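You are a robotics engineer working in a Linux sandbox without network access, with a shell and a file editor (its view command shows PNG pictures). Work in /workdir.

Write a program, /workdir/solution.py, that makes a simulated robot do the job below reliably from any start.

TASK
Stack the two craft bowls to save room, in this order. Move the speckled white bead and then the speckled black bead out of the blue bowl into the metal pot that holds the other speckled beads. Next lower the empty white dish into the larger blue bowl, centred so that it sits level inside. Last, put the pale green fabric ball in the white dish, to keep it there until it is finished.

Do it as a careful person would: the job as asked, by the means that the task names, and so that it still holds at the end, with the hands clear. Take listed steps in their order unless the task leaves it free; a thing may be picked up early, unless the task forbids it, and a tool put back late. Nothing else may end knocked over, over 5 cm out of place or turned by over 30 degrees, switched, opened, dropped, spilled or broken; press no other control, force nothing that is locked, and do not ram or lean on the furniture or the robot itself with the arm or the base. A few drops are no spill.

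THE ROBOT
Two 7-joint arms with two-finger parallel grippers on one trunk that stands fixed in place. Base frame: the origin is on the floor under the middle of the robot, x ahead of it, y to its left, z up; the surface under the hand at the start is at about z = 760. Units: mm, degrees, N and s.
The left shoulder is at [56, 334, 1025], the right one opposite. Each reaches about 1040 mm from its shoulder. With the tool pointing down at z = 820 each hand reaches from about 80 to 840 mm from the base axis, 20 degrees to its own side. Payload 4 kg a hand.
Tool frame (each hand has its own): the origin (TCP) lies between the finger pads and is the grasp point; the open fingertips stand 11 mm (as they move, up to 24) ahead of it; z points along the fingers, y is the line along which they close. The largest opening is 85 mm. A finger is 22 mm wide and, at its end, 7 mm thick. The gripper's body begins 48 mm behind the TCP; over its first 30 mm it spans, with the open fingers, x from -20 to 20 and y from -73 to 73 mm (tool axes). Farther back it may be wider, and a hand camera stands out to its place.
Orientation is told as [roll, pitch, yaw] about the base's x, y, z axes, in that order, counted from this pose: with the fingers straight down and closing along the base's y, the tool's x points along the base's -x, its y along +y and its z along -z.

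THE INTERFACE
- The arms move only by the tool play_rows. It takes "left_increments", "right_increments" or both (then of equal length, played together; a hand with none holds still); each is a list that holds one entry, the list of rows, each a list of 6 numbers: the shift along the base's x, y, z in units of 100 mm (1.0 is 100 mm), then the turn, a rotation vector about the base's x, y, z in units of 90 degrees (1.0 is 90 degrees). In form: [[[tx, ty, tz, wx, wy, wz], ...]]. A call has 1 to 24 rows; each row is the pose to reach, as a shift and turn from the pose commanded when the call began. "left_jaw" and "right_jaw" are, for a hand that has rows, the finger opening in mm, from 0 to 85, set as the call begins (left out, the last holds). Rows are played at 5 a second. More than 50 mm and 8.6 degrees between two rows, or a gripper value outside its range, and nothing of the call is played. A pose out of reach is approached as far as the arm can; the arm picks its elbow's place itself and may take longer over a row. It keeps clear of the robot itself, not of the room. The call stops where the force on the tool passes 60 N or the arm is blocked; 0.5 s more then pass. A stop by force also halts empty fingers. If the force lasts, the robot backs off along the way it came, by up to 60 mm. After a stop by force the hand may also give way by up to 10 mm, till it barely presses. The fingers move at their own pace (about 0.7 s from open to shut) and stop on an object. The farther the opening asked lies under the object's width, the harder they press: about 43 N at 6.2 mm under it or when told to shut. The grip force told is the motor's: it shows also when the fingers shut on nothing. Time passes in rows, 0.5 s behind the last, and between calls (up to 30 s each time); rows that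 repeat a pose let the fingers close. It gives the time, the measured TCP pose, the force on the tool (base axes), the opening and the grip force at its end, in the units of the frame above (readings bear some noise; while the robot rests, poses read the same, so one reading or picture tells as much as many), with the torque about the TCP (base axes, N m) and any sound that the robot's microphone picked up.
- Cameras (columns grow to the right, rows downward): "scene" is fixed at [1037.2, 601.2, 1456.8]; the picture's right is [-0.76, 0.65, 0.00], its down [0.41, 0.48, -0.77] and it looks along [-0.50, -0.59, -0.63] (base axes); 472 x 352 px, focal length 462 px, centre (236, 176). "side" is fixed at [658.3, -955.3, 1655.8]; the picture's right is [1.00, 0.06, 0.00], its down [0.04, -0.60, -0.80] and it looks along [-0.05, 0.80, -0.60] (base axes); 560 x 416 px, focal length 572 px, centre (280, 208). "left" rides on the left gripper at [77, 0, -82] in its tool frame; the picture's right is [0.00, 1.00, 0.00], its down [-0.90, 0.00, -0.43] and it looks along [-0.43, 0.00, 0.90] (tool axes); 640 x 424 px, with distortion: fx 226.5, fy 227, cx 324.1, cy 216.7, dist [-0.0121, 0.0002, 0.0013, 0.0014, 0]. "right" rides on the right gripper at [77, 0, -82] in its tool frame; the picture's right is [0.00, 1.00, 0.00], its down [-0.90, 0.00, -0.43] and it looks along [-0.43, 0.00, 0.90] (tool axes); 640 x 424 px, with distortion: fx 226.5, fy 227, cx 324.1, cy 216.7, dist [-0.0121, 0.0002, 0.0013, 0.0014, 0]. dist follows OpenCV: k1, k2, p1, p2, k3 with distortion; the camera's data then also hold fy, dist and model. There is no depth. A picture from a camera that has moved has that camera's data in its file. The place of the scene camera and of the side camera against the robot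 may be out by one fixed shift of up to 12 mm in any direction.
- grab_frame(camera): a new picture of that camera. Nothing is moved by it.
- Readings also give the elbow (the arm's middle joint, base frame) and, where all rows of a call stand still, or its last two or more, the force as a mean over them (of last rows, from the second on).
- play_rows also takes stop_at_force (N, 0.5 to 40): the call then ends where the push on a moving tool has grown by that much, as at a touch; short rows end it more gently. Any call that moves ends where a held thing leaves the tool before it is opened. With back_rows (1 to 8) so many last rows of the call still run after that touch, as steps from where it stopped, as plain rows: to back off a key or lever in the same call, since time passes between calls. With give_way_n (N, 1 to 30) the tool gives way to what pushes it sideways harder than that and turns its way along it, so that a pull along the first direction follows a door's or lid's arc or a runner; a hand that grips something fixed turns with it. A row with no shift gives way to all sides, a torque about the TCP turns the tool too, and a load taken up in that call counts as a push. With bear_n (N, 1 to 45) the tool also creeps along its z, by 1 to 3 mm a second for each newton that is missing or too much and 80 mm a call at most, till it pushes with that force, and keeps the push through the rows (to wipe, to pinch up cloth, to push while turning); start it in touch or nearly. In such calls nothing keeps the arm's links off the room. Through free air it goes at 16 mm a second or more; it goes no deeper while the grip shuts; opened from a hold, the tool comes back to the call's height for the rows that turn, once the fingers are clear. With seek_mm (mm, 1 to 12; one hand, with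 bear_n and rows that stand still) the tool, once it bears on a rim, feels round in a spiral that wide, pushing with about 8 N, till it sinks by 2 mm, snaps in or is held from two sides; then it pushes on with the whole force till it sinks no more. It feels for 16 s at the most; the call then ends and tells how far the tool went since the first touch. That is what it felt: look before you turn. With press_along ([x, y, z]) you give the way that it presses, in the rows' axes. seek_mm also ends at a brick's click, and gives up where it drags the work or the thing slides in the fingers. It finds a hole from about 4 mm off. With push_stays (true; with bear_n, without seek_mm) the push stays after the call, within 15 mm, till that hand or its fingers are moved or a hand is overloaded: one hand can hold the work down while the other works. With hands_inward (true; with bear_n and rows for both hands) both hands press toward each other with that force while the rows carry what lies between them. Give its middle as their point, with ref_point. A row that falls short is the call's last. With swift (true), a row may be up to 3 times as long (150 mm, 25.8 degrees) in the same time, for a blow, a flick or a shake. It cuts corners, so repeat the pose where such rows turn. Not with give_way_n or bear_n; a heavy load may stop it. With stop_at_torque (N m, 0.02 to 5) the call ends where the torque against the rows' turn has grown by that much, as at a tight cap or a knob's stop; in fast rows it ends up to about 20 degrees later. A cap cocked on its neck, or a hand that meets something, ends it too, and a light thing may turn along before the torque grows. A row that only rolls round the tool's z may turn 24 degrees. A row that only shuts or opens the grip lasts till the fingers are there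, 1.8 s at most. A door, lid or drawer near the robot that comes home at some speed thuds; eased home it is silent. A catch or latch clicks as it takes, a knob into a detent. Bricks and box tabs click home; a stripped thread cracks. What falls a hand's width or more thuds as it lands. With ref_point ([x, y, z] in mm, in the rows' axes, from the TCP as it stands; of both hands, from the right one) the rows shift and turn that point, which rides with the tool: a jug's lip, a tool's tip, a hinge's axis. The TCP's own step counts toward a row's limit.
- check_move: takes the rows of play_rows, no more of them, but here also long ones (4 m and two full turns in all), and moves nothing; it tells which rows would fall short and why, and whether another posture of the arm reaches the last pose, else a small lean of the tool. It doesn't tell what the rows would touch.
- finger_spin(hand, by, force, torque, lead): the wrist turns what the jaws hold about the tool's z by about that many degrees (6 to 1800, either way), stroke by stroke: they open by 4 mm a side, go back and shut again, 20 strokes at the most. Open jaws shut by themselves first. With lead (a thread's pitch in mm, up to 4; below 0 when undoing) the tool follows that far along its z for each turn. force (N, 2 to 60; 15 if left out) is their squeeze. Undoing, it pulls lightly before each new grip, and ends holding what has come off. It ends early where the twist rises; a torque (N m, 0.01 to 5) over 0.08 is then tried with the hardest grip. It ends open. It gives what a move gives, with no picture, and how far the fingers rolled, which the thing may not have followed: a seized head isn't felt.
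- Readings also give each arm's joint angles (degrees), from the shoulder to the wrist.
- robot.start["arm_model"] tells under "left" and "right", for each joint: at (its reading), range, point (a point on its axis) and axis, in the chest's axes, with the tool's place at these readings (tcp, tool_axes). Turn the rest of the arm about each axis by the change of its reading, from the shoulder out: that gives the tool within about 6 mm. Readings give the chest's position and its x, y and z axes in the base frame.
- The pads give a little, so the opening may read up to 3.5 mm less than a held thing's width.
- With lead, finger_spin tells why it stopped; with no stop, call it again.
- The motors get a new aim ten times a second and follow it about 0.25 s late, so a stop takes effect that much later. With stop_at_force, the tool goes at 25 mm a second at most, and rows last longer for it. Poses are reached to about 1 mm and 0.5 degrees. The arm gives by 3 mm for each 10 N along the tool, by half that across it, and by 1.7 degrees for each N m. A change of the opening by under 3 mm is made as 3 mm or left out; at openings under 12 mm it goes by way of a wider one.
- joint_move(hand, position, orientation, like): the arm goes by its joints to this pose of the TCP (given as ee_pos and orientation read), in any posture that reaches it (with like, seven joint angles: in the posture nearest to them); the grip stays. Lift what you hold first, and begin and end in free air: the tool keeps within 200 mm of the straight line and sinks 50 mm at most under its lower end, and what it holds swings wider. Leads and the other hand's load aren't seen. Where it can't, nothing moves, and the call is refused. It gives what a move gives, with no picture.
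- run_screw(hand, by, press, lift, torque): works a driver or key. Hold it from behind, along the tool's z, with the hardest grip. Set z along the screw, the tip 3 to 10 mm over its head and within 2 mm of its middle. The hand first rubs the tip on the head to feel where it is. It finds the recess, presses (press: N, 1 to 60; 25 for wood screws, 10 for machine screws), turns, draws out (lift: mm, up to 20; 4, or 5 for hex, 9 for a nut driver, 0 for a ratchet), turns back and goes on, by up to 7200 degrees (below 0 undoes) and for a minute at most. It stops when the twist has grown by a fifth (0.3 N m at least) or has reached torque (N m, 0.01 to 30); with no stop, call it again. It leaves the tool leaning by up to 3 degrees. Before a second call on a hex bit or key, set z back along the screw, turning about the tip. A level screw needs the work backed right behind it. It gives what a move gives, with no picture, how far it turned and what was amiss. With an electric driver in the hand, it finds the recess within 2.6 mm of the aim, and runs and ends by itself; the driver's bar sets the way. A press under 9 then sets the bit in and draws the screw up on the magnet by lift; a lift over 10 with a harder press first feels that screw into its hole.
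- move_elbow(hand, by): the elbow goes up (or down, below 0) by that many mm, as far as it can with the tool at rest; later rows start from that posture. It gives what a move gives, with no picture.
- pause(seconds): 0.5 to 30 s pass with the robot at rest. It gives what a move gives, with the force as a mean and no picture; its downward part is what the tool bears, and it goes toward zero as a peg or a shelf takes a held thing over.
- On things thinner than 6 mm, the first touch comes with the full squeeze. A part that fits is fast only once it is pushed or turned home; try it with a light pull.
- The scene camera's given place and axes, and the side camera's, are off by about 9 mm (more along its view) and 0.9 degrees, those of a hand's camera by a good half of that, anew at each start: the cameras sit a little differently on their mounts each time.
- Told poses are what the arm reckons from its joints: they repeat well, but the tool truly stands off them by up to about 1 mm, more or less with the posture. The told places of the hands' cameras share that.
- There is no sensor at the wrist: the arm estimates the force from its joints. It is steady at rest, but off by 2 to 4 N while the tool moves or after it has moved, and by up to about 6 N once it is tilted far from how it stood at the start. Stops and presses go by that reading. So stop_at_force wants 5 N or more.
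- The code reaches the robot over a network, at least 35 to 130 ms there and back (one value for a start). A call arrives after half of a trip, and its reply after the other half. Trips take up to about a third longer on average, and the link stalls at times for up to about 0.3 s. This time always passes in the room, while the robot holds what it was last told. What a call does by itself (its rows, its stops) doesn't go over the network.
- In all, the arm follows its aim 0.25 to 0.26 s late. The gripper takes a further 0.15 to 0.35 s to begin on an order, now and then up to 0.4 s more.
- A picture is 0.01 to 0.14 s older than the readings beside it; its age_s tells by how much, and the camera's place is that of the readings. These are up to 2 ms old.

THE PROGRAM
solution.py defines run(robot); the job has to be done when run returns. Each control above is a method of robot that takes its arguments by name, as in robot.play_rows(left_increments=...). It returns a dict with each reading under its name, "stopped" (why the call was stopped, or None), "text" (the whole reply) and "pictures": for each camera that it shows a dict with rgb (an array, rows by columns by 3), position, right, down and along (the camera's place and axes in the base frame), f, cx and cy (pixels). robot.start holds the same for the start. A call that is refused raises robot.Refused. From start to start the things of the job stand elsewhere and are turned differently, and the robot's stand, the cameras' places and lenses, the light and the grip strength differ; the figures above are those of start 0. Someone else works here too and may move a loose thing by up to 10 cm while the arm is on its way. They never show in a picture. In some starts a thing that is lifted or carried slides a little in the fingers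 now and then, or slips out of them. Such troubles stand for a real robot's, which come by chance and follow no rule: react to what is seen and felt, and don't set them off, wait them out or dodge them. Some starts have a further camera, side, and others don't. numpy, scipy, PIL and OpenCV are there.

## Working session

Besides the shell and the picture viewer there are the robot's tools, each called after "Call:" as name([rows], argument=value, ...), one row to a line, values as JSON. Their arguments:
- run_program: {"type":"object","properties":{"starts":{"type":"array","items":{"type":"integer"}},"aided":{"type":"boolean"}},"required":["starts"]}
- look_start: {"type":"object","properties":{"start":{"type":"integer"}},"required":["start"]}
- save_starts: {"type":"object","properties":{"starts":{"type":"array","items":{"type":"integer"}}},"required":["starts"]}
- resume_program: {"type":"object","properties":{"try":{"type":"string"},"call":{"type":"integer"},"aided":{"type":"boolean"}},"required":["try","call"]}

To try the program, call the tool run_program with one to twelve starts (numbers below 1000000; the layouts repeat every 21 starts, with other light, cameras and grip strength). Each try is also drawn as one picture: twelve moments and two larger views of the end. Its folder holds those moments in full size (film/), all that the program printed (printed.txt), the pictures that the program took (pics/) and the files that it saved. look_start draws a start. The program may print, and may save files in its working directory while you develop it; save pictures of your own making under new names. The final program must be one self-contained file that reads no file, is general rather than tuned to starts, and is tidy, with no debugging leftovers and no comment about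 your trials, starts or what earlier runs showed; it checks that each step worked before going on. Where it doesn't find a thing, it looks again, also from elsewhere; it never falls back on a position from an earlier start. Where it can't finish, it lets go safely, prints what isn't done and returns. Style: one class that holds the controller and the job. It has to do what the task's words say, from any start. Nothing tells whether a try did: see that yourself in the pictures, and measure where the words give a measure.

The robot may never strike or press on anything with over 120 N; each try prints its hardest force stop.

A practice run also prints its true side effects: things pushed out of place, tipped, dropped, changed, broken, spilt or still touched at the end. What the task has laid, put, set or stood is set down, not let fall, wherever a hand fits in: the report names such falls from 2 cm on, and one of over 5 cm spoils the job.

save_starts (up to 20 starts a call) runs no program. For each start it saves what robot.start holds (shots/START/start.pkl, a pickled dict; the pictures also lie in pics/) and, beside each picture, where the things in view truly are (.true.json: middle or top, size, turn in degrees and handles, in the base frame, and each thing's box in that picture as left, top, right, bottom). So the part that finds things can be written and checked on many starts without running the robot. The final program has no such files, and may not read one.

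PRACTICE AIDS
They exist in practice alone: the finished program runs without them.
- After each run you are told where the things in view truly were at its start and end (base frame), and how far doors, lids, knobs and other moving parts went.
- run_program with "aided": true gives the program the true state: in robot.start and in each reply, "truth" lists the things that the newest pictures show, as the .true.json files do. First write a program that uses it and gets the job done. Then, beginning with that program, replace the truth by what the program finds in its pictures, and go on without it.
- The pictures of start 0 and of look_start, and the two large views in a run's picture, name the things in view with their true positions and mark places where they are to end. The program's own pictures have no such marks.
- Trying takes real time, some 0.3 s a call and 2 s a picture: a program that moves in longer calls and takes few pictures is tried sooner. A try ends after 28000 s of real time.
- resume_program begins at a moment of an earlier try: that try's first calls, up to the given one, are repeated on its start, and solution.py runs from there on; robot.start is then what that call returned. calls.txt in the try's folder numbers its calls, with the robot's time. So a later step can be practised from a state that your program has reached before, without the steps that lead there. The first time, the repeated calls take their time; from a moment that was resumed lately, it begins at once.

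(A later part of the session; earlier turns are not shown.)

```bash
cd /workdir && cat dev/harness.py; cat dev/lv.py; cat runs/010_start10/dbg.txt | cut -c1-200 | head -150
```

```text
# ---- development harness
import pickle, traceback, time, builtins
np.set_printoptions(precision=1, suppress=True, linewidth=200)
_f = open('dbg.txt', 'w')
def dbg(*a): builtins.print(*a, file=_f, flush=True)
def print(*a): builtins.print(*a); dbg('PRINT', *a)
NAMES = {'bowl': 'scrap bowl', 'dish': 'sorting dish', 'pot': 'pot of finished beads', 'ball': 'fabric ball'}
class Dev(BowlStacker):
    def __init__(s, robot):
        super().__init__(robot); s.log = []; s.truth = robot.start.get('truth') or []; s.tk = {}
        grab = robot.grab_frame
        class R:
            Refused = robot.Refused; start = robot.start
            def __getattr__(_, n): return getattr(robot, n)
            def grab_frame(_, **k):
                r = grab(**k); s.truth = r.get('truth') or []; h = k['camera']
                pic = dict(r['pictures'][h]); pic['png'] = cv2.imencode('.png', pic.pop('rgb'))[1]
                s.log.append(dict(cam=h, pic=pic, truth=s.truth, read={k: v for k, v in s.reading.items() if k not in ('pictures', 'truth', 'text', 'arm_model')},
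                                  mount=s.mount[h].copy(), known={k: v.copy() for k, v in s.known.items()}, load=pickle.loads(pickle.dumps(s.load)),
                                  tag='/'.join(f.name for f in traceback.extract_stack()[:-1] if f.name in vars(BowlStacker) and f.name not in ('run', 'achieve', 'look', 'look_at', 'search'))))
                dbg(f"#{len(s.log)-1} {s.reading['clock']:.1f} {s.log[-1]['tag']}")
                for t in s.truth:
                    if t['name'] in NAMES.values():
                        v = (t['centre'], t['tilt'])
                        if s.tk.get(t['name']) != v: dbg('      T', t['name'], v)
                        s.tk[t['name']] = v
                return r
        s.robot = R()
    def err(s, kind, c):
        ts = [t for t in s.truth if t['name'] == NAMES.get(kind, 'finished fabric bead')]
        if not ts or c is None: return ''
        ps = [np.r_[t['centre'][:2], t['centre'][2] + (t['size'][2] / 2 if kind in s.VESSELS else 0)] for t in ts]
        return 'err', min((c - p for p in ps), key=np.linalg.norm)
    def move(s, hand, *a, **k):
        try: return super().move(hand, *a, **k)
        finally:
            r = s.reading; snd = [l for l in r['text'].split('\n') if 'sound' in l]
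            if r['stopped'] or k.get('touch') or k.get('rest') == 3 or snd or s.load:
                dbg(f"   {r['clock']:.1f} mv {hand} {np.array(r[hand+'_ee_pos'])} to {np.array(a[0])} w{r[hand+'_width']} g{r[hand+'_grip_force']} F{r[hand+'_contact_force']} j{np.round(r[hand+'_joint angles']).astype(int)}", (r['stopped'] or '')[:90], *snd)
    def spot_vessel(s, view, kind, *a):
        r = super().spot_vessel(view, kind, *a)
        dbg('   vessel', kind, *((r.centre, r.tilt, f'm{r.match:.2f} s{r.seen:.2f}', *s.err(kind, r.centre)) if r else ('NONE',))); return r
    def fit_rim(s, views, kind, *a, **k):
        r = super().fit_rim(views, kind, *a, **k)
        if traceback.extract_stack()[-2].name != 'spot_vessel':
            dbg('   fit', kind, *((r.centre, r.tilt, f'm{r.match:.2f} s{r.seen:.2f}', *s.err(kind, r.centre)) if r else ('NONE',)), s.mount[views[0].hand] if k.get('mounts') else '')
        return r
    def holds_beads(s, view, pot):
        c = s.grid(pot, 40, 1.5, [777]); sc = s.roundness(view, c, 12.5); dbg('   beads', np.round(sc[s.peaks(c, sc, 20, 4)] * 100))
        return super().holds_beads(view, pot)
    def spot_sphere(s, pair, kind, *a):
        r = super().spot_sphere(pair, kind, *a)
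        dbg('   sphere', kind, *((r.centre, f'sc{r.match:.2f} oc{s.off_colour(pair, kind, r.centre[None])[0]:.2f}', *s.err(kind, r.centre)) if r else ('NONE',))); return r
    def best_ring(s, views, c, l, cost=0):
        r = super().best_ring(views, c, l, cost)
        if len(c) not in (60000, 12000, 6000): dbg('   ring', r[0], s.tilt_of(r[1][:, 2]), f'm{r[2]:.2f}', *s.err('dish', r[0]))
        return r
    def reach_down(s, hand, p, R):
        dbg('   reach facing', round(np.degrees(np.arctan2(R[1, 0], R[0, 0]))), 'z', R[:, 2] * 100); return super().reach_down(hand, p, R)
def run(robot, cls=None):
    s = (cls or Dev)(robot)
    try: s.run()
    finally: pickle.dump(s.log, open('log.pkl', 'wb'))
# montage of logged views with the mask outline: lv.py RUN NCOLS idx...
import sys,pickle,cv2,numpy as np; sys.path.insert(0,'dev')
from main import BowlStacker
from types import SimpleNamespace as NS
def rebuild(e):
    pic=dict(e['pic']); pic['rgb']=cv2.imdecode(pic['png'],1)
    rb=NS(start=e['read'],grab_frame=lambda camera:{'pictures':{camera:pic}})
    s=BowlStacker(rb); s.mount[e['cam']]=e['mount'].copy(); s.known=dict(e['known']); s.load=e['load']
    if e['mount'].any(): s.calibrated.add(e['cam'])
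    return s,s.look(e['cam'])
def load(run): return pickle.load(open(f'runs/{run}/log.pkl','rb'))
def montage(ims,n):
    while len(ims)%n: ims.append(np.zeros_like(ims[0]))
    cv2.imwrite('dev/m1.png',np.vstack([np.hstack(ims[i:i+n]) for i in range(0,len(ims),n)]))
if __name__=='__main__':
    ims=[]
    for a in sys.argv[2:]:
        if 'start' in a: L=load(a); continue
        s,v=rebuild(L[int(a)]); im=v.picture['rgb'][:,:,::-1].copy()
        im[cv2.Canny((v.free*255).astype(np.uint8),50,100)>0]=(0,255,0)
        cv2.putText(im,f"{a} {L[int(a)]['tag'][-40:]}",(5,20),0,0.6,(0,255,255),1); ims.append(im)
    montage(ims,int(sys.argv[1]))
#0 19.1 move_bead/calibrate/find
      T pot of finished beads ([928.0, 255.0, 790.0], 0)
      T sorting dish ([493.0, 204.0, 776.0], 0)
      T scrap bowl ([570.0, 0.0, 782.0], 0)
      T fabric ball ([855.0, -220.0, 781.0], 0)
#1 20.7 move_bead/calibrate/find
   vessel bowl NONE
#2 24.2 move_bead/calibrate/find
#3 25.8 move_bead/calibrate/find
   vessel bowl [572.5  -0.2 813.6] [0. 0. 0.] m0.85 s0.79 err [ 2.5 -0.2 10.1]
#4 28.1 move_bead/calibrate/find
#5 29.6 move_bead/calibrate/find
   vessel bowl [572.8  -0.2 814. ] [0. 0. 0.] m0.90 s1.00 err [ 2.8 -0.2 10.5]
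#6 32.5 move_bead/calibrate
#7 34.3 move_bead/calibrate
#8 37.3 move_bead/calibrate
#9 40.5 move_bead/calibrate
#10 43.5 move_bead/calibrate
#11 46.8 move_bead/calibrate
   fit bowl [569.9  -1.5 803.5] [0. 0. 0.] m0.90 s0.90 err [-0.1 -1.5  0. ] [ 4.  -2.3 10.6  0.2 -0.4 -0.1]
#12 49.1 move_bead/find
#13 50.7 move_bead/find
   vessel dish [493.8 202.7 791.1] [0.5 0.9 0. ] m0.84 s0.75 err [ 0.8 -1.3 -0.4]
#14 53.4 move_bead/find
#15 55.0 move_bead/find
   vessel dish [493.3 202.5 789.7] [0.  2.5 0. ] m0.88 s1.00 err [ 0.3 -1.5 -1.8]
#16 57.4 move_bead/find
#17 59.0 move_bead/find
   vessel pot NONE
#18 62.4 move_bead/find
#19 64.0 move_bead/find
   vessel pot NONE
#20 67.4 move_bead/find
#21 68.9 move_bead/find
   vessel pot NONE
#22 72.3 move_bead/find
#23 73.9 move_bead/find
   vessel pot NONE
#24 77.0 move_bead/find
#25 78.6 move_bead/find
   vessel pot [927.2 253.7 820.2] [0. 0. 0.] m1.00 s0.94 err [-0.8 -1.3 -0.3]
#26 80.9 move_bead/find
#27 82.5 move_bead/find
   vessel pot [927.7 253.9 820.4] [0. 0. 0.] m1.00 s1.00 err [-0.3 -1.1 -0.1]
   beads [81. 79. 68. 67.]
#28 86.7 move_bead/find
#29 88.2 move_bead/find
   vessel bowl [569.8  -1.6 803.3] [0. 0. 0.] m0.90 s1.00 err [-0.2 -1.6 -0.2]
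#30 90.2 move_bead
#31 91.8 move_bead
   sphere white bead [569.8  16.4 780.3] sc1.09 oc0.00 err [-0.2 -1.6  0.3]
   sphere black bead [570.8 -18.6 780.3] sc0.77 oc0.00 err [ 0.8 -0.6  0.3]
#32 94.8 move_bead/pick_sphere
#33 96.2 move_bead/pick_sphere
   sphere white bead [569.8  16.4 780.3] sc1.11 oc0.00 err [-0.2 -1.6  0.3]
   reach facing -90 z [   0.    0. -100.]
   100.2 mv left [568.9  16.  796.9] to [569.8  16.4 797.8] w42.0 g0.1 F[-1.1, 0.7, 2.0] j[ 23  54 -18  70  17  58  47] 
   102.2 mv left [568.8  16.  797. ] to [569.8  16.4 797.8] w20.4 g12.5 F[-1.3, 0.8, 2.1] j[ 23  54 -18  70  17  58  47] 
   104.2 mv left [569.4  16.5 874.8] to [569.8  16.4 875. ] w20.4 g13.0 F[-0.5, -1.7, -0.5] j[ 22  49 -20  66  16  68  48] 
   108.6 mv left [917.7 254.6 872.2] to [918.5 254.7 872.3] w20.4 g11.9 F[0.2, -3.9, 0.3] j[ 5 67  0 34  0 47  0] 
#34 108.6 move_bead/hover
   vessel pot [927.8 253.9 820.8] [0. 0. 0.] m1.00 s0.65 err [-0.2 -1.1  0.3]
   109.8 mv left [934.  254.7 860.9] to [934.5 254.8 861.6] w20.4 g11.7 F[-1.5, -1.3, 1.9] j[ 5 72  0 24  0 52  0] 
   112.5 mv left [933.7 254.5 815.6] to [934.5 254.8 816.6] w20.4 g12.3 F[0.4, -1.8, 2.7] j[ 5 74  0 28  0 46  0] 
   114.3 mv left [933.8 254.5 815.8] to [934.5 254.8 816.6] w36.0 g0.0 F[0.3, -1.9, 2.9] j[ 5 74  0 28  0 46  0] 
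#35 119.1 move_bead
#36 120.7 move_bead
   sphere white bead [942.8 247.9 796.8] sc0.85 oc0.01 err [-0.2 -1.1  1.8]
#37 124.7 move_bead
#38 126.2 move_bead
   sphere black bead [569.8 -19.6 780.3] sc0.80 oc0.00 err [-0.2 -1.6  0.3]
#39 129.1 move_bead/pick_sphere
#40 130.4 move_bead/pick_sphere
   sphere black bead [569.8 -19.6 780.3] sc0.81 oc0.00 err [-0.2 -1.6  0.3]
   reach facing -90 z [   0.    0. -100.]
   134.4 mv left [568.8 -19.4 797. ] to [569.8 -19.6 797.8] w42.4 g0.0 F[-1.2, -1.8, 3.8] j[ 26  57 -18  64  17  61  45] 
   136.8 mv left [568.8 -19.4 797.4] to [569.8 -19.6 797.8] w20.9 g11.9 F[-1.3, -1.8, 4.0] j[ 26  57 -18  64  17  61  45] 
   138.8 mv left [569.  -19.3 874.7] to [569.8 -19.6 875. ] w20.4 g11.5 F[-0.5, -1.0, 0.5] j[ 26  52 -19  60  15  71  47] 
   143.4 mv left [917.4 254.7 872. ] to [918.5 254.8 872.3] w20.4 g11.5 F[-0.1, -3.0, 1.2] j[ 5 67  0 34  0 47  0] 
#41 143.4 move_bead/hover
   vessel pot [928.3 254.2 820.7] [0. 0. 0.] m1.00 s0.67 err [ 0.3 -0.8  0.2]
   144.7 mv left [901.8 254.8 862. ] to [903.1 255.  861.5] w20.4 g12.2 F[0.5, -1.8, 2.6] j[ 5 64  0 42  0 42  0] 
   147.3 mv left [901.6 255.  815.9] to [903.1 255.  816.5] w20.4 g11.1 F[0.7, -2.3, 2.2] j[ 5 67  0 44  0 37  0] 
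   149.1 mv left [902.7 255.1 816.1] to [903.1 255.  816.5] w36.4 g0.0 F[0.2, -2.9, 1.9] j[ 5 67 -1 44  0 37  0] 
#42 154.1 move_bead
#43 155.6 move_bead
   sphere black bead [913.3 254.2 796.7] sc0.85 oc0.00 err [ 0.3 -1.8 -0.3]
#44 159.7 move_dish/find
#45 161.2 move_dish/find
   vessel bowl [569.8  -1.5 803.4] [0. 0. 0.] m0.91 s1.00 err [-0.2 -1.5 -0.1]
#46 164.0 move_dish/find
#47 165.6 move_dish/find
   vessel dish [493.1 202.7 789.9] [-0.3  2.1  0. ] m0.82 s1.00 err [ 0.1 -1.3 -1.6]
#48 168.6 move_dish/pick_dish
   ring [494.1 202.7 791.9] [-0.3  2.1  0. ] m0.92 err [ 1.1 -1.3  0.4]
   reach facing 20 z [  9.4 -35.7 -92.9]
   173.1 mv left [474.7 252.9 801.2] to [475.4 252.6 802.3] w18.3 g0.0 F[-0.6, -1.6, 1.7] j[-12  36  -9 117 -36  28  16] 
   174.9 mv left [474.8 253.  801.7] to [475.4 252.6 802.3] w5.2 g22.5 F[-0.6, -1.6, 2.6] j[-12  36  -9 117 -36  28  16] 
   175.9 mv left [474.3 253.2 813.7] to [475.4 252.6 814.3] w5.2 g21.0 F[-1.8, -2.0, -1.0] j[-11  34  -8 117 -35  30  15] 
   177.3 mv left [474.6 252.8 869.4] to [475.4 252.6 883.4] w0.0 g17.9 F[-2.8, -4.0, -0.1] j[ -9  27  -5 114 -31  39   8] stopped in row 5 (left hand): the held thing left the tool; the commanded pose
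PRINT Trying again: the dish slipped out of the fingers.
#49 179.9 move_dish/find
      T sorting dish ([485.0, 217.0, 776.0], 0)
#50 181.5 move_dish/find
   vessel bowl [569.8  -1.4 803.4] [0. 0. 0.] m0.90 s1.00 err [-0.2 -1.4 -0.1]
#51 184.4 move_dish/find
#52 186.0 move_dish/find
   vessel dish [485.  216.3 790.1] [-0.6  1.3  0. ] m0.88 s1.00 err [-0.  -0.7 -1.4]
#53 189.0 move_dish/pick_dish
   ring [485.  217.3 793.1] [-0.6  1.3  0. ] m0.92 err [-0.   0.3  1.6]
   reach facing 20 z [ 10.7 -36.1 -92.6]
   193.6 mv left [466.7 265.9 802.4] to [467.1 266.3 802.1] w17.6 g0.0 F[-1.7, -1.6, 4.0] j[-12  35  -7 119 -41  28  23] 
   195.4 mv left [466.7 266.  802.4] to [467.1 266.3 802.1] w4.8 g21.8 F[-1.7, -1.5, 4.0] j[-12  35  -7 119 -41  28  23] 
   196.4 mv left [467.  266.4 814.2] to [467.1 266.3 814.1] w4.8 g21.9 F[-3.2, -2.2, -0.6] j[-12  33  -6 119 -40  30  22] 
   198.4 mv left [467.  266.3 883.1] to [467.1 266.3 882.9] w4.8 g21.3 F[-0.3, -3.0, -1.4] j[ -8  24  -1 115 -33  42  12] 
#54 198.4 move_dish/lower_dish/look_past_dish
      T sorting dish ([485.0, 217.0, 856.0], 0)
   ring [484.9 216.7 871.9] [-0.6  1.3  0. ] m0.86 err [-0.1 -0.3  0.4]
   202.0 mv left [551.7  47.9 882.2] to [551.8  48.1 882.1] w4.8 g21.5 F[-1.6, -2.4, 0.9] j[ 23  35   3  95 -29  39 -20] 
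#55 202.0 move_dish/lower_dish/look_past_dish
      T sorting dish ([570.0, -1.0, 855.0], 2)
   ring [570.   -1.8 870.1] [-0. -0.  0.] m0.75 err [-0.  -0.8 -0.4]
   fit bowl [570.   -2.3 803.4] [0. 0. 0.] m0.78 s0.49 err [ 0.  -2.3 -0.1] 
   203.5 mv left [553.1  45.7 855.6] to [552.7  45.6 855.4] w4.8 g22.1 F[0.1, -1.8, 3.3] j[ 22  38   2  96 -30  36 -18] 
   205.8 mv left [552.6  45.3 818. ] to [552.7  45.6 817.4] w4.8 g21.8 F[-0.8, -2.2, 2.0] j[ 21  41  -1  98 -32  30 -15] 
   207.2 mv left [552.6  45.3 818.8] to [552.7  45.6 817.4] w7.6 g0.0 F[-0.8, -1.2, 3.6] j[ 21  41  -1  97 -32  30 -15] 
#56 212.9 move_dish/find
      T sorting dish ([567.0, 6.0, 783.0], 0)
      T scrap bowl ([568.0, 5.0, 782.0], 0)
#57 214.5 move_dish/find
   vessel bowl [568.3   3.6 803.5] [0. 0. 0.] m0.90 s1.00 err [ 0.3 -1.4 -0. ]
#58 216.3 move_dish/find
#59 217.9 move_dish/find
   vessel dish [567.5   4.5 797.2] [-1.   0.5  0. ] m0.89 s1.00 err [ 0.5 -1.5 -1.3]
#60 225.1 move_ball/calibrate/find
#61 226.7 move_ball/calibrate/find
   vessel bowl [575.5   6.5 805.7] [0. 0. 0.] m0.92 s1.00 err [7.5 1.5 2.2]
#62 229.4 move_ball/calibrate
#63 231.2 move_ball/calibrate
#64 234.2 move_ball/calibrate
#65 237.4 move_ball/calibrate
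#66 240.4 move_ball/calibrate
#67 243.7 move_ball/calibrate
   fit bowl [569.4   4.9 804.2] [0. 0. 0.] m0.80 s0.89 err [ 1.4 -0.1  0.7] [-0.4  3.5  3.9 -0.3 -0.3 -0.3]
#68 246.1 move_ball/find
#69 247.6 move_ball/find
   sphere ball NONE
#70 250.1 move_ball/find
#71 251.7 move_ball/find
   sphere ball NONE
```

```bash
cd /workdir && cp dev/main.py solution.py && cp dev/main.py dev/main_v1.py
```

```text
(no output)
```

Call:
run_program(starts=[100,101])

```text
start 100: the program ran to its end; ended at 288 s after 209 calls; force stops 0; side effects: none; picture: runs/011_start100/film.png
truly, at the start (base frame, mm): finished fabric bead middle [520.0, -32.0, 780.0], turned -90.0 degrees; pot of finished beads middle [706.0, 181.0, 790.0], turned 145.0 degrees; finished fabric bead middle [520.0, -68.0, 780.0], turned -90.0 degrees; sorting dish middle [491.0, 106.0, 776.0], turned -173.0 degrees; scrap bowl middle [520.0, -50.0, 782.0], turned -90.0 degrees; fabric ball middle [805.0, -269.0, 781.0], turned -90.0 degrees; bail of the pot of finished beads middle [664.0, 210.0, 822.0], turned to -0.0 degrees (shut 0.0, open 165.0); finished fabric bead middle [679.0, 188.0, 777.0], turned 45.0 degrees; finished fabric bead middle [686.0, 161.0, 777.0], turned 45.0 degrees; finished fabric bead middle [699.0, 209.0, 777.0], turned 45.0 degrees; finished fabric bead middle [706.0, 181.0, 777.0], turned 45.0 degrees; finished fabric bead middle [714.0, 154.0, 777.0], turned 45.0 degrees; finished fabric bead middle [726.0, 201.0, 777.0], turned 45.0 degrees; finished fabric bead middle [734.0, 174.0, 777.0], turned 45.0 degrees; stray fabric scrap middle [784.0, -309.0, 766.0], its own corners [[778.0, -295.0, 766.0], [777.0, -317.0, 766.0], [789.0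, -318.0, 766.0], [790.0, -307.0, 766.0]], 100% lying open; leather thimble middle [816.0, -325.0, 772.0], turned -82.0 degrees
truly, at the end (base frame, mm): finished fabric bead middle [694.0, 193.0, 795.0], turned -33.0 degrees; pot of finished beads middle [706.0, 181.0, 790.0], turned 145.0 degrees; finished fabric bead middle [718.0, 176.0, 797.0], turned -18.0 degrees; sorting dish middle [523.0, -51.0, 783.0], turned -170.0 degrees; scrap bowl middle [522.0, -51.0, 782.0], turned -88.0 degrees; fabric ball middle [521.0, -49.0, 790.0], turned -66.0 degrees; bail of the pot of finished beads middle [664.0, 210.0, 822.0], turned to -0.0 degrees (shut 0.0, open 165.0); finished fabric bead middle [678.0, 188.0, 777.0], turned 45.0 degrees; finished fabric bead middle [699.0, 209.0, 777.0], turned 45.0 degrees
truly, parts that move: bail of the pot of finished beads turns from 0 (shut) to 165 (open) degrees: -0 at the start, -0 to -0 on the way, -0 at the end; craft scale tare button slides from 0 (shut) to 2 (open) mm: -0 at the start, -0 to -0 on the way, -0 at the end; sewing box lid turns from 0 (shut) to 93 (open) degrees: -0 at the start, -0 to -0 on the way, -0 at the end; bail of the small aluminium pot turns from 0 (shut) to 165 (open) degrees: -0 at the start, -0 to -0 on the way, -0 at the end
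Trying again: the fingers missed the dish.
The job is done.

start 101: the program ran to its end; ended at 280 s after 210 calls; force stops 0; side effects: none; picture: runs/011_start101/film.png
truly, at the start (base frame, mm): finished fabric bead middle [570.0, -32.0, 780.0], turned -90.0 degrees; pot of finished beads middle [914.0, 154.0, 790.0], turned -116.0 degrees; finished fabric bead middle [570.0, -68.0, 780.0], turned -90.0 degrees; sorting dish middle [572.0, 334.0, 776.0], turned 36.0 degrees; scrap bowl middle [570.0, -50.0, 782.0], turned -90.0 degrees; fabric ball middle [855.0, -270.0, 781.0], turned -90.0 degrees
truly, at the end (base frame, mm): finished fabric bead middle [930.0, 152.0, 795.0], turned 5.0 degrees; pot of finished beads middle [914.0, 154.0, 790.0], turned -116.0 degrees; finished fabric bead middle [904.0, 140.0, 795.0], turned -19.0 degrees; sorting dish middle [569.0, -45.0, 783.0], turned 43.0 degrees; scrap bowl middle [570.0, -44.0, 782.0], turned -87.0 degrees; fabric ball middle [565.0, -45.0, 790.0], turned -64.0 degrees
truly, parts that move: craft scale tare button slides from 0 (shut) to 2 (open) mm: -0 at the start, -0 to -0 on the way, -0 at the end; bail of the pot of finished beads turns from 0 (shut) to 165 (open) degrees: -0 at the start, -0 to -0 on the way, -0 at the end; sewing box lid turns from 0 (shut) to 93 (open) degrees: -0 at the start, -0 to -0 on the way, -0 at the end; bail of the small aluminium pot turns from 0 (shut) to 165 (open) degrees: -0 at the start, -0 to -0 on the way, -0 at the end
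The job is done.
```

```bash
cd /workdir && ls runs/011_start100 && sed -n 1,3p runs/011_start100/calls.txt | cut -c1-250 && grep -n "jaw" runs/011_start100/calls.txt | cut -c1-220 | sed -n 40,70p; cat dev/main.py dev/harness.py > solution.py
```

```text
calls.txt
film
film.png
pics
printed.txt
solution.py
1 8.2 s joint_move
2 16.3 s joint_move
3 18.5 s play_rows
```

Call:
run_program(starts=[100,15,16,17,19,20], aided=true)

```text
start 100: the program ran to its end; ended at 263 s after 190 calls; force stops 0; side effects: none; picture: runs/012_start100/film.png
truly, at the start (base frame, mm): finished fabric bead middle [520.0, -32.0, 780.0], turned -90.0 degrees; pot of finished beads middle [706.0, 181.0, 790.0], turned 145.0 degrees; finished fabric bead middle [520.0, -68.0, 780.0], turned -90.0 degrees; sorting dish middle [491.0, 106.0, 776.0], turned -173.0 degrees; scrap bowl middle [520.0, -50.0, 782.0], turned -90.0 degrees; fabric ball middle [805.0, -269.0, 781.0], turned -90.0 degrees; bail of the pot of finished beads middle [664.0, 210.0, 822.0], turned to -0.0 degrees (shut 0.0, open 165.0); finished fabric bead middle [679.0, 188.0, 777.0], turned 45.0 degrees; finished fabric bead middle [686.0, 161.0, 777.0], turned 45.0 degrees; finished fabric bead middle [699.0, 209.0, 777.0], turned 45.0 degrees; finished fabric bead middle [706.0, 181.0, 777.0], turned 45.0 degrees; finished fabric bead middle [714.0, 154.0, 777.0], turned 45.0 degrees; finished fabric bead middle [726.0, 201.0, 777.0], turned 45.0 degrees; finished fabric bead middle [734.0, 174.0, 777.0], turned 45.0 degrees; stray fabric scrap middle [784.0, -309.0, 766.0], its own corners [[778.0, -295.0, 766.0], [777.0, -317.0, 766.0], [789.0, -318.0, 766.0], [790.0, -307.0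, 766.0]], 100% lying open; leather thimble middle [816.0, -325.0, 772.0], turned -82.0 degrees
truly, at the end (base frame, mm): finished fabric bead middle [694.0, 193.0, 795.0], turned -30.0 degrees; pot of finished beads middle [706.0, 181.0, 790.0], turned 145.0 degrees; finished fabric bead middle [718.0, 170.0, 795.0], turned -14.0 degrees; sorting dish middle [522.0, -50.0, 783.0], turned -171.0 degrees; scrap bowl middle [520.0, -50.0, 782.0], turned -90.0 degrees; fabric ball middle [514.0, -52.0, 789.0], turned -48.0 degrees; bail of the pot of finished beads middle [664.0, 210.0, 822.0], turned to -0.0 degrees (shut 0.0, open 165.0); finished fabric bead middle [678.0, 188.0, 777.0], turned 45.0 degrees; finished fabric bead middle [699.0, 209.0, 777.0], turned 45.0 degrees; finished fabric bead middle [686.0, 161.0, 777.0], turned 45.0 degrees
truly, parts that move: bail of the pot of finished beads turns from 0 (shut) to 165 (open) degrees: -0 at the start, -0 to -0 on the way, -0 at the end; craft scale tare button slides from 0 (shut) to 2 (open) mm: -0 at the start, -0 to -0 on the way, -0 at the end; sewing box lid turns from 0 (shut) to 93 (open) degrees: -0 at the start, -0 to -0 on the way, -0 at the end; bail of the small aluminium pot turns from 0 (shut) to 165 (open) degrees: -0 at the start, -0 to -0 on the way, -0 at the end
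The job is done.

start 15: the program ran to its end; ended at 277 s after 206 calls; force stops 0; side effects: thimble was pushed out of place; picture: runs/012_start15/film.png
truly, at the start (base frame, mm): finished fabric bead middle [620.0, -32.0, 780.0], turned -90.0 degrees; pot of finished beads middle [781.0, 264.0, 790.0], turned 100.0 degrees; finished fabric bead middle [620.0, -68.0, 780.0], turned -90.0 degrees; sorting dish middle [542.0, 169.0, 776.0], turned -20.0 degrees; scrap bowl middle [620.0, -50.0, 782.0], turned -90.0 degrees; fabric ball middle [905.0, -270.0, 781.0], turned -90.0 degrees
truly, at the end (base frame, mm): finished fabric bead middle [795.0, 256.0, 795.0], turned 179.0 degrees; pot of finished beads middle [781.0, 264.0, 790.0], turned 100.0 degrees; finished fabric bead middle [767.0, 256.0, 795.0], turned -16.0 degrees; sorting dish middle [617.0, -42.0, 783.0], turned -18.0 degrees; scrap bowl middle [618.0, -43.0, 782.0], turned -89.0 degrees; fabric ball middle [621.0, -43.0, 790.0], turned -69.0 degrees
truly, parts that move: bail of the pot of finished beads turns from 0 (shut) to 165 (open) degrees: -0 at the start, -0 to -0 on the way, -0 at the end; craft scale tare button slides from 0 (shut) to 2 (open) mm: -0 at the start, -0 to -0 on the way, -0 at the end; sewing box lid turns from 0 (shut) to 93 (open) degrees: -0 at the start, -0 to -0 on the way, -0 at the end; bail of the small aluminium pot turns from 0 (shut) to 165 (open) degrees: -0 at the start, -0 to -0 on the way, -0 at the end
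The job is done.

start 16: the program ran to its end; ended at 251 s after 190 calls; force stops 0; side effects: none; picture: runs/012_start16/film.png
truly, at the start (base frame, mm): finished fabric bead middle [520.0, -32.0, 780.0], turned -90.0 degrees; pot of finished beads middle [706.0, 181.0, 790.0], turned 145.0 degrees; finished fabric bead middle [520.0, -68.0, 780.0], turned -90.0 degrees; sorting dish middle [491.0, 106.0, 776.0], turned -173.0 degrees; scrap bowl middle [520.0, -50.0, 782.0], turned -90.0 degrees; fabric ball middle [805.0, -270.0, 781.0], turned -90.0 degrees; bail of the pot of finished beads middle [664.0, 210.0, 822.0], turned to -0.0 degrees (shut 0.0, open 165.0); finished fabric bead middle [679.0, 188.0, 777.0], turned 45.0 degrees; finished fabric bead middle [686.0, 161.0, 777.0], turned 45.0 degrees; finished fabric bead middle [699.0, 208.0, 777.0], turned 45.0 degrees; finished fabric bead middle [706.0, 181.0, 777.0], turned 45.0 degrees; finished fabric bead middle [714.0, 153.0, 777.0], turned 45.0 degrees; finished fabric bead middle [726.0, 201.0, 777.0], turned 45.0 degrees; finished fabric bead middle [734.0, 174.0, 777.0], turned 45.0 degrees
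truly, at the end (base frame, mm): finished fabric bead middle [693.0, 187.0, 797.0], turned -19.0 degrees; pot of finished beads middle [706.0, 181.0, 790.0], turned 145.0 degrees; finished fabric bead middle [718.0, 169.0, 795.0], turned -6.0 degrees; sorting dish middle [521.0, -51.0, 783.0], turned -171.0 degrees; scrap bowl middle [520.0, -50.0, 782.0], turned -90.0 degrees; fabric ball middle [514.0, -52.0, 789.0], turned -50.0 degrees; bail of the pot of finished beads middle [664.0, 210.0, 822.0], turned to -0.0 degrees (shut 0.0, open 165.0); finished fabric bead middle [679.0, 188.0, 777.0], turned 45.0 degrees; finished fabric bead middle [699.0, 208.0, 777.0], turned 45.0 degrees
truly, parts that move: bail of the pot of finished beads turns from 0 (shut) to 165 (open) degrees: -0 at the start, -0 to -0 on the way, -0 at the end; craft scale tare button slides from 0 (shut) to 2 (open) mm: -0 at the start, -0 to -0 on the way, -0 at the end; sewing box lid turns from 0 (shut) to 93 (open) degrees: -0 at the start, -0 to -0 on the way, -0 at the end; bail of the small aluminium pot turns from 0 (shut) to 165 (open) degrees: -0 at the start, -0 to -0 on the way, -0 at the end
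The job is done.

start 17: the program ran to its end; ended at 314 s after 226 calls; force stops 0; side effects: none; picture: runs/012_start17/film.png
truly, at the start (base frame, mm): finished fabric bead middle [570.0, -32.0, 780.0], turned -90.0 degrees; pot of finished beads middle [914.0, 154.0, 790.0], turned -116.0 degrees; finished fabric bead middle [570.0, -68.0, 780.0], turned -90.0 degrees; sorting dish middle [572.0, 334.0, 776.0], turned 36.0 degrees; scrap bowl middle [570.0, -50.0, 782.0], turned -90.0 degrees; fabric ball middle [855.0, -270.0, 781.0], turned -90.0 degrees
truly, at the end (base frame, mm): finished fabric bead middle [930.0, 152.0, 795.0], turned 22.0 degrees; pot of finished beads middle [914.0, 154.0, 790.0], turned -116.0 degrees; finished fabric bead middle [904.0, 140.0, 795.0], turned -30.0 degrees; sorting dish middle [572.0, -40.0, 783.0], turned 38.0 degrees; scrap bowl middle [570.0, -42.0, 782.0], turned -87.0 degrees; fabric ball middle [562.0, -43.0, 789.0], turned -49.0 degrees
truly, parts that move: craft scale tare button slides from 0 (shut) to 2 (open) mm: -0 at the start, -0 to -0 on the way, -0 at the end; bail of the pot of finished beads turns from 0 (shut) to 165 (open) degrees: -0 at the start, -0 to -0 on the way, -0 at the end; sewing box lid turns from 0 (shut) to 93 (open) degrees: -0 at the start, -0 to -0 on the way, -0 at the end; bail of the small aluminium pot turns from 0 (shut) to 165 (open) degrees: -0 at the start, -0 to -0 on the way, -0 at the end
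The job is done.

start 19: the program ran to its end; ended at 330 s after 236 calls; force stops 0; side effects: none; picture: runs/012_start19/film.png
truly, at the start (base frame, mm): finished fabric bead middle [570.0, 18.0, 780.0], turned -90.0 degrees; pot of finished beads middle [950.0, 258.0, 790.0], turned 94.0 degrees; finished fabric bead middle [570.0, -18.0, 780.0], turned -90.0 degrees; sorting dish middle [603.0, 313.0, 776.0], turned -111.0 degrees; scrap bowl middle [570.0, 0.0, 782.0], turned -90.0 degrees; fabric ball middle [855.0, -220.0, 781.0], turned -90.0 degrees; stray fabric scrap middle [834.0, -259.0, 766.0], its own corners [[828.0, -245.0, 766.0], [827.0, -267.0, 766.0], [839.0, -268.0, 766.0], [840.0, -257.0, 766.0]], 100% lying open; leather thimble middle [866.0, -275.0, 772.0], turned -82.0 degrees
truly, at the end (base frame, mm): finished fabric bead middle [965.0, 265.0, 796.0], turned 15.0 degrees; pot of finished beads middle [950.0, 258.0, 790.0], turned 94.0 degrees; finished fabric bead middle [936.0, 257.0, 798.0], turned -8.0 degrees; sorting dish middle [572.0, 0.0, 783.0], turned -99.0 degrees; scrap bowl middle [571.0, 0.0, 782.0], turned -88.0 degrees; fabric ball middle [574.0, -3.0, 790.0], turned -82.0 degrees
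truly, parts that move: craft scale tare button slides from 0 (shut) to 2 (open) mm: -0 at the start, -0 to -0 on the way, -0 at the end; bail of the pot of finished beads turns from 0 (shut) to 165 (open) degrees: -0 at the start, -0 to -0 on the way, -0 at the end
Trying again: the dish slipped out of the fingers.
Trying again: the fingers missed the dish.
The job is done.

start 20: the program ran to its end; ended at 280 s after 209 calls; force stops 0; side effects: none; picture: runs/012_start20/film.png
truly, at the start (base frame, mm): finished fabric bead middle [570.0, 18.0, 780.0], turned -90.0 degrees; pot of finished beads middle [861.0, 228.0, 790.0], turned -123.0 degrees; finished fabric bead middle [570.0, -18.0, 780.0], turned -90.0 degrees; sorting dish middle [546.0, 332.0, 776.0], turned -134.0 degrees; scrap bowl middle [570.0, 0.0, 782.0], turned -90.0 degrees; fabric ball middle [855.0, -220.0, 781.0], turned -90.0 degrees
truly, at the end (base frame, mm): finished fabric bead middle [877.0, 224.0, 795.0], turned -26.0 degrees; pot of finished beads middle [861.0, 228.0, 790.0], turned -123.0 degrees; finished fabric bead middle [845.0, 228.0, 797.0], turned -101.0 degrees; sorting dish middle [572.0, 7.0, 783.0], turned -120.0 degrees; scrap bowl middle [571.0, 6.0, 782.0], turned -86.0 degrees; fabric ball middle [567.0, 0.0, 790.0], turned -77.0 degrees
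truly, parts that move: bail of the pot of finished beads turns from 0 (shut) to 165 (open) degrees: -0 at the start, -0 to -0 on the way, -0 at the end; craft scale tare button slides from 0 (shut) to 2 (open) mm: -0 at the start, -0 to -0 on the way, -0 at the end
Trying again: the dish slipped out of the fingers.
The job is done.
```

```bash
cd /workdir; sed -n '/move_ball\/find/,$p' runs/012_start15/dbg.txt | cut -c1-200 | tail -50
```

```text
#59 206.7 move_ball/find
#60 208.2 move_ball/find
   sphere ball NONE
#61 210.6 move_ball/find
#62 212.0 move_ball/find
   sphere ball NONE
#63 214.7 move_ball/find
#64 216.1 move_ball/find
   sphere ball NONE
#65 220.5 move_ball/find
#66 222.0 move_ball/find
   sphere ball NONE
#67 225.8 move_ball/find
#68 227.3 move_ball/find
   sphere ball NONE
#69 231.6 move_ball/find
#70 233.1 move_ball/find
   sphere ball NONE
#71 235.7 move_ball/find
#72 237.1 move_ball/find
   sphere ball NONE
#73 240.2 move_ball/find
#74 241.7 move_ball/find
   sphere ball [ 904.  -269.   778.7] sc0.98 oc0.00 err [-1.   1.  -2.3]
#75 243.2 move_ball/find
#76 244.6 move_ball/find
   sphere ball [ 906.  -269.   772.7] sc0.97 oc0.00 err [ 1.   1.  -8.3]
#77 246.4 move_ball/pick_sphere
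#78 247.7 move_ball/pick_sphere
   sphere ball [ 906.  -269.   772.7] sc1.03 oc0.00 err [ 1.   1.  -8.3]
   reach facing 0 z [ 43.8   0.8 -89.9]
   251.7 mv right [ 896.5 -269.3  793.4] to [ 896.3 -269.2  792.5] w52.4 g0.5 F[-0.2, 0.2, 2.6] j[ 3 72 -8 33 12 49 -9] 
   254.2 mv right [ 896.5 -269.1  795. ] to [ 896.3 -269.2  792.5] w26.0 g10.9 F[-1.3, 0.6, 4.9] j[  3  72  -8  34  12  49 -10] 
   256.1 mv right [ 895.9 -268.8  882. ] to [ 896.3 -269.2  882.1] w26.0 g10.6 F[1.6, 0.4, 1.0] j[ 3 68 -9 26 11 60 -8] 
   260.1 mv right [617.6 -44.6 884.4] to [617.5 -44.5 884.3] w26.0 g10.4 F[1.2, 0.1, 0.9] j[ 21  52 -16  56  13  73  -7] 
#79 260.1 move_ball/hover
      T fabric ball ([623.0, -43.0, 867.0], 51)
   vessel dish [615.6 -43.2 793.4] [0. 0. 0.] m0.79 s0.80 err [-1.4 -1.2 -5.1]
   261.4 mv right [615.3 -43.1 851. ] to [615.6 -43.2 851.5] w26.0 g10.5 F[0.8, 1.0, 1.2] j[ 21  54 -16  59  14  69  -8] 
   263.9 mv right [615.7 -43.5 808.4] to [615.6 -43.2 806.5] w26.0 g10.5 F[-0.9, 1.8, 4.6] j[ 21  56 -15  62  14  63  -8] 
   265.7 mv right [615.8 -43.4 806.6] to [615.6 -43.2 806.5] w42.0 g0.1 F[0.1, 2.6, 1.1] j[ 21  57 -15  62  14  63  -8] 
#80 271.3 move_ball/find
      T fabric ball ([621.0, -43.0, 790.0], 55)
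#81 272.8 move_ball/find
   sphere ball [619.6 -44.2 780.6] sc0.99 oc0.00 err [-1.4 -1.2 -9.4]
PRINT The job is done.
```

```bash
cd /workdir && sed -n '/move_dish\/find/,/move_ball/p' runs/012_start19/dbg.txt | cut -c1-210 | grep -v "move_dish/find"
```

```text
   vessel bowl [569.5  -0.3 803.9] [0. 0. 0.] m0.92 s1.00 err [-0.5 -0.3  0.4]
   vessel dish [602.5 312.1 790.2] [1.1 1.9 0. ] m1.00 s1.00 err [-0.5 -0.9 -1.3]
#52 180.5 move_dish/pick_dish
   ring [602.5 312.1 793.2] [ 1.1  1.9 -0. ] m0.92 err [-0.5 -0.9  1.7]
   reach facing 20 z [  9.7 -33.5 -93.7]
   184.9 mv left [583.8 362.4 803.3] to [584.8 361.7 803.8] w18.0 g0.1 F[-1.6, 0.8, 0.0] j[-14  45   2  92 -31  47  17] 
   186.7 mv left [583.9 362.4 803.8] to [584.8 361.7 803.8] w5.7 g24.2 F[-1.6, 0.1, 1.4] j[-14  45   2  92 -31  47  17] 
   187.7 mv left [583.7 361.9 815.9] to [584.8 361.7 815.8] w5.7 g24.0 F[0.0, 0.3, -1.6] j[-14  44   2  92 -30  49  16] 
   189.0 mv left [584.2 361.5 872. ] to [584.8 361.7 884.5] w0.0 g19.3 F[-0.3, 0.6, -0.8] j[-13  38   4  89 -28  56  12] stopped in row 5 (left hand): the held thing left the tool; the commanded pose is now the
PRINT Trying again: the dish slipped out of the fingers.
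      T sorting dish ([593.0, 330.0, 776.0], 0)
   vessel bowl [569.5  -0.2 804.1] [0. 0. 0.] m0.93 s1.00 err [-0.5 -0.2  0.6]
   vessel dish [592.3 329.8 790.2] [0.6 1.6 0. ] m0.98 s1.00 err [-0.7 -0.2 -1.3]
#57 200.6 move_dish/pick_dish
   ring [592.3 329.8 793.2] [ 0.6  1.6 -0. ] m0.92 err [-0.7 -0.2  1.7]
   reach facing 20 z [ 10.2 -34.2 -93.4]
   205.1 mv left [574.6 380.  803.2] to [574.5 379.6 803.3] w18.0 g0.0 F[-1.6, -0.1, -0.4] j[-16  45   2  93 -31  48  20] 
   206.9 mv left [574.6 380.  803.3] to [574.5 379.6 803.3] w0.0 g20.9 F[-1.6, -0.2, -0.4] j[-16  45   2  93 -31  48  20] 
   208.7 mv left [574.6 380.1 803.3] to [574.5 379.6 803.3] w18.0 g0.0 F[-1.5, -0.3, -0.4] j[-16  45   2  93 -31  48  20] 
PRINT Trying again: the fingers missed the dish.
      T sorting dish ([614.0, 252.0, 776.0], 0)
   vessel bowl [569.4  -0.  803.9] [0. 0. 0.] m0.93 s1.00 err [-0.6 -0.   0.4]
   vessel dish [613.4 250.9 791.5] [1.5 0.7 0. ] m0.93 s1.00 err [-0.6 -1.1  0. ]
   vessel dish [613.9 251.6 791. ] [0.3 1.  0. ] m0.94 s1.00 err [-0.1 -0.4 -0.5]
#64 226.6 move_dish/pick_dish
   ring [613.9 252.6 794. ] [ 0.3  1.  -0. ] m0.93 err [-0.1  0.6  2.5]
   reach facing 20 z [ 11.1 -34.7 -93.1]
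   231.1 mv left [596.4 301.6 803.4] to [596.  301.4 803.6] w18.3 g0.1 F[0.7, 0.1, -0.2] j[ -8  45   1  93 -33  44  13] 
   232.8 mv left [596.4 301.7 803.7] to [596.  301.4 803.6] w6.3 g25.1 F[0.7, -0.2, 0.3] j[ -8  45   1  93 -33  44  13] 
   233.8 mv left [596.2 301.8 815.6] to [596.  301.4 815.6] w6.3 g24.9 F[0.6, 0.3, -1.2] j[ -8  43   2  93 -32  45  12] 
   235.8 mv left [596.2 301.7 884. ] to [596.  301.4 883.6] w6.0 g25.0 F[-0.4, -0.2, -1.5] j[ -7  37   4  89 -29  54   7] 
#65 235.8 move_dish/lower_dish/look_past_dish
      T sorting dish ([614.0, 253.0, 855.0], 1)
   ring [613.9 251.6 871. ] [ 0.3  1.  -0. ] m0.66 err [-0.1 -1.4  0.5]
   239.6 mv left [551.5  49.8 882.9] to [551.3  49.8 883. ] w6.0 g25.5 F[-1.0, -0.1, -1.8] j[ 23  35   4  95 -31  40 -18] 
#66 239.6 move_dish/lower_dish/look_past_dish
      T sorting dish ([570.0, 1.0, 855.0], 2)
   ring [569.5  -0.4 870.1] [-0. -0.  0.] m0.65 err [-0.5 -1.4 -0.4]
   fit bowl [569.4   0.1 804.2] [0. 0. 0.] m0.81 s0.49 err [-0.6  0.1  0.7] 
   241.0 mv left [552.4  47.8 856.7] to [552.2  47.4 856.8] w6.0 g24.7 F[-1.2, -0.9, -1.0] j[ 22  37   3  96 -32  36 -16] 
   243.3 mv left [552.8  48.1 825.1] to [552.2  47.4 818.8] w6.0 g25.1 F[-1.0, -0.6, -1.4] j[ 21  40   0  97 -34  32 -13] stopped in row 3 (left hand): the force on the tool changed by as much as was asked; the
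   244.7 mv left [552.9  47.9 825.3] to [552.8  48.1 825.1] w9.6 g0.1 F[-0.5, -0.9, 0.4] j[ 21  40   0  97 -34  32 -13] 
      T sorting dish ([572.0, 0.0, 783.0], 0)
      T scrap bowl ([571.0, 0.0, 782.0], 0)
   vessel bowl [570.4   0.1 804. ] [0. 0. 0.] m0.92 s1.00 err [-0.6  0.1  0.5]
   vessel dish [571.2  -0.2 798.2] [-0.4  0.7  0. ] m1.00 s1.00 err [-0.8 -0.2 -0.3]
#71 262.0 move_ball/calibrate/find
```

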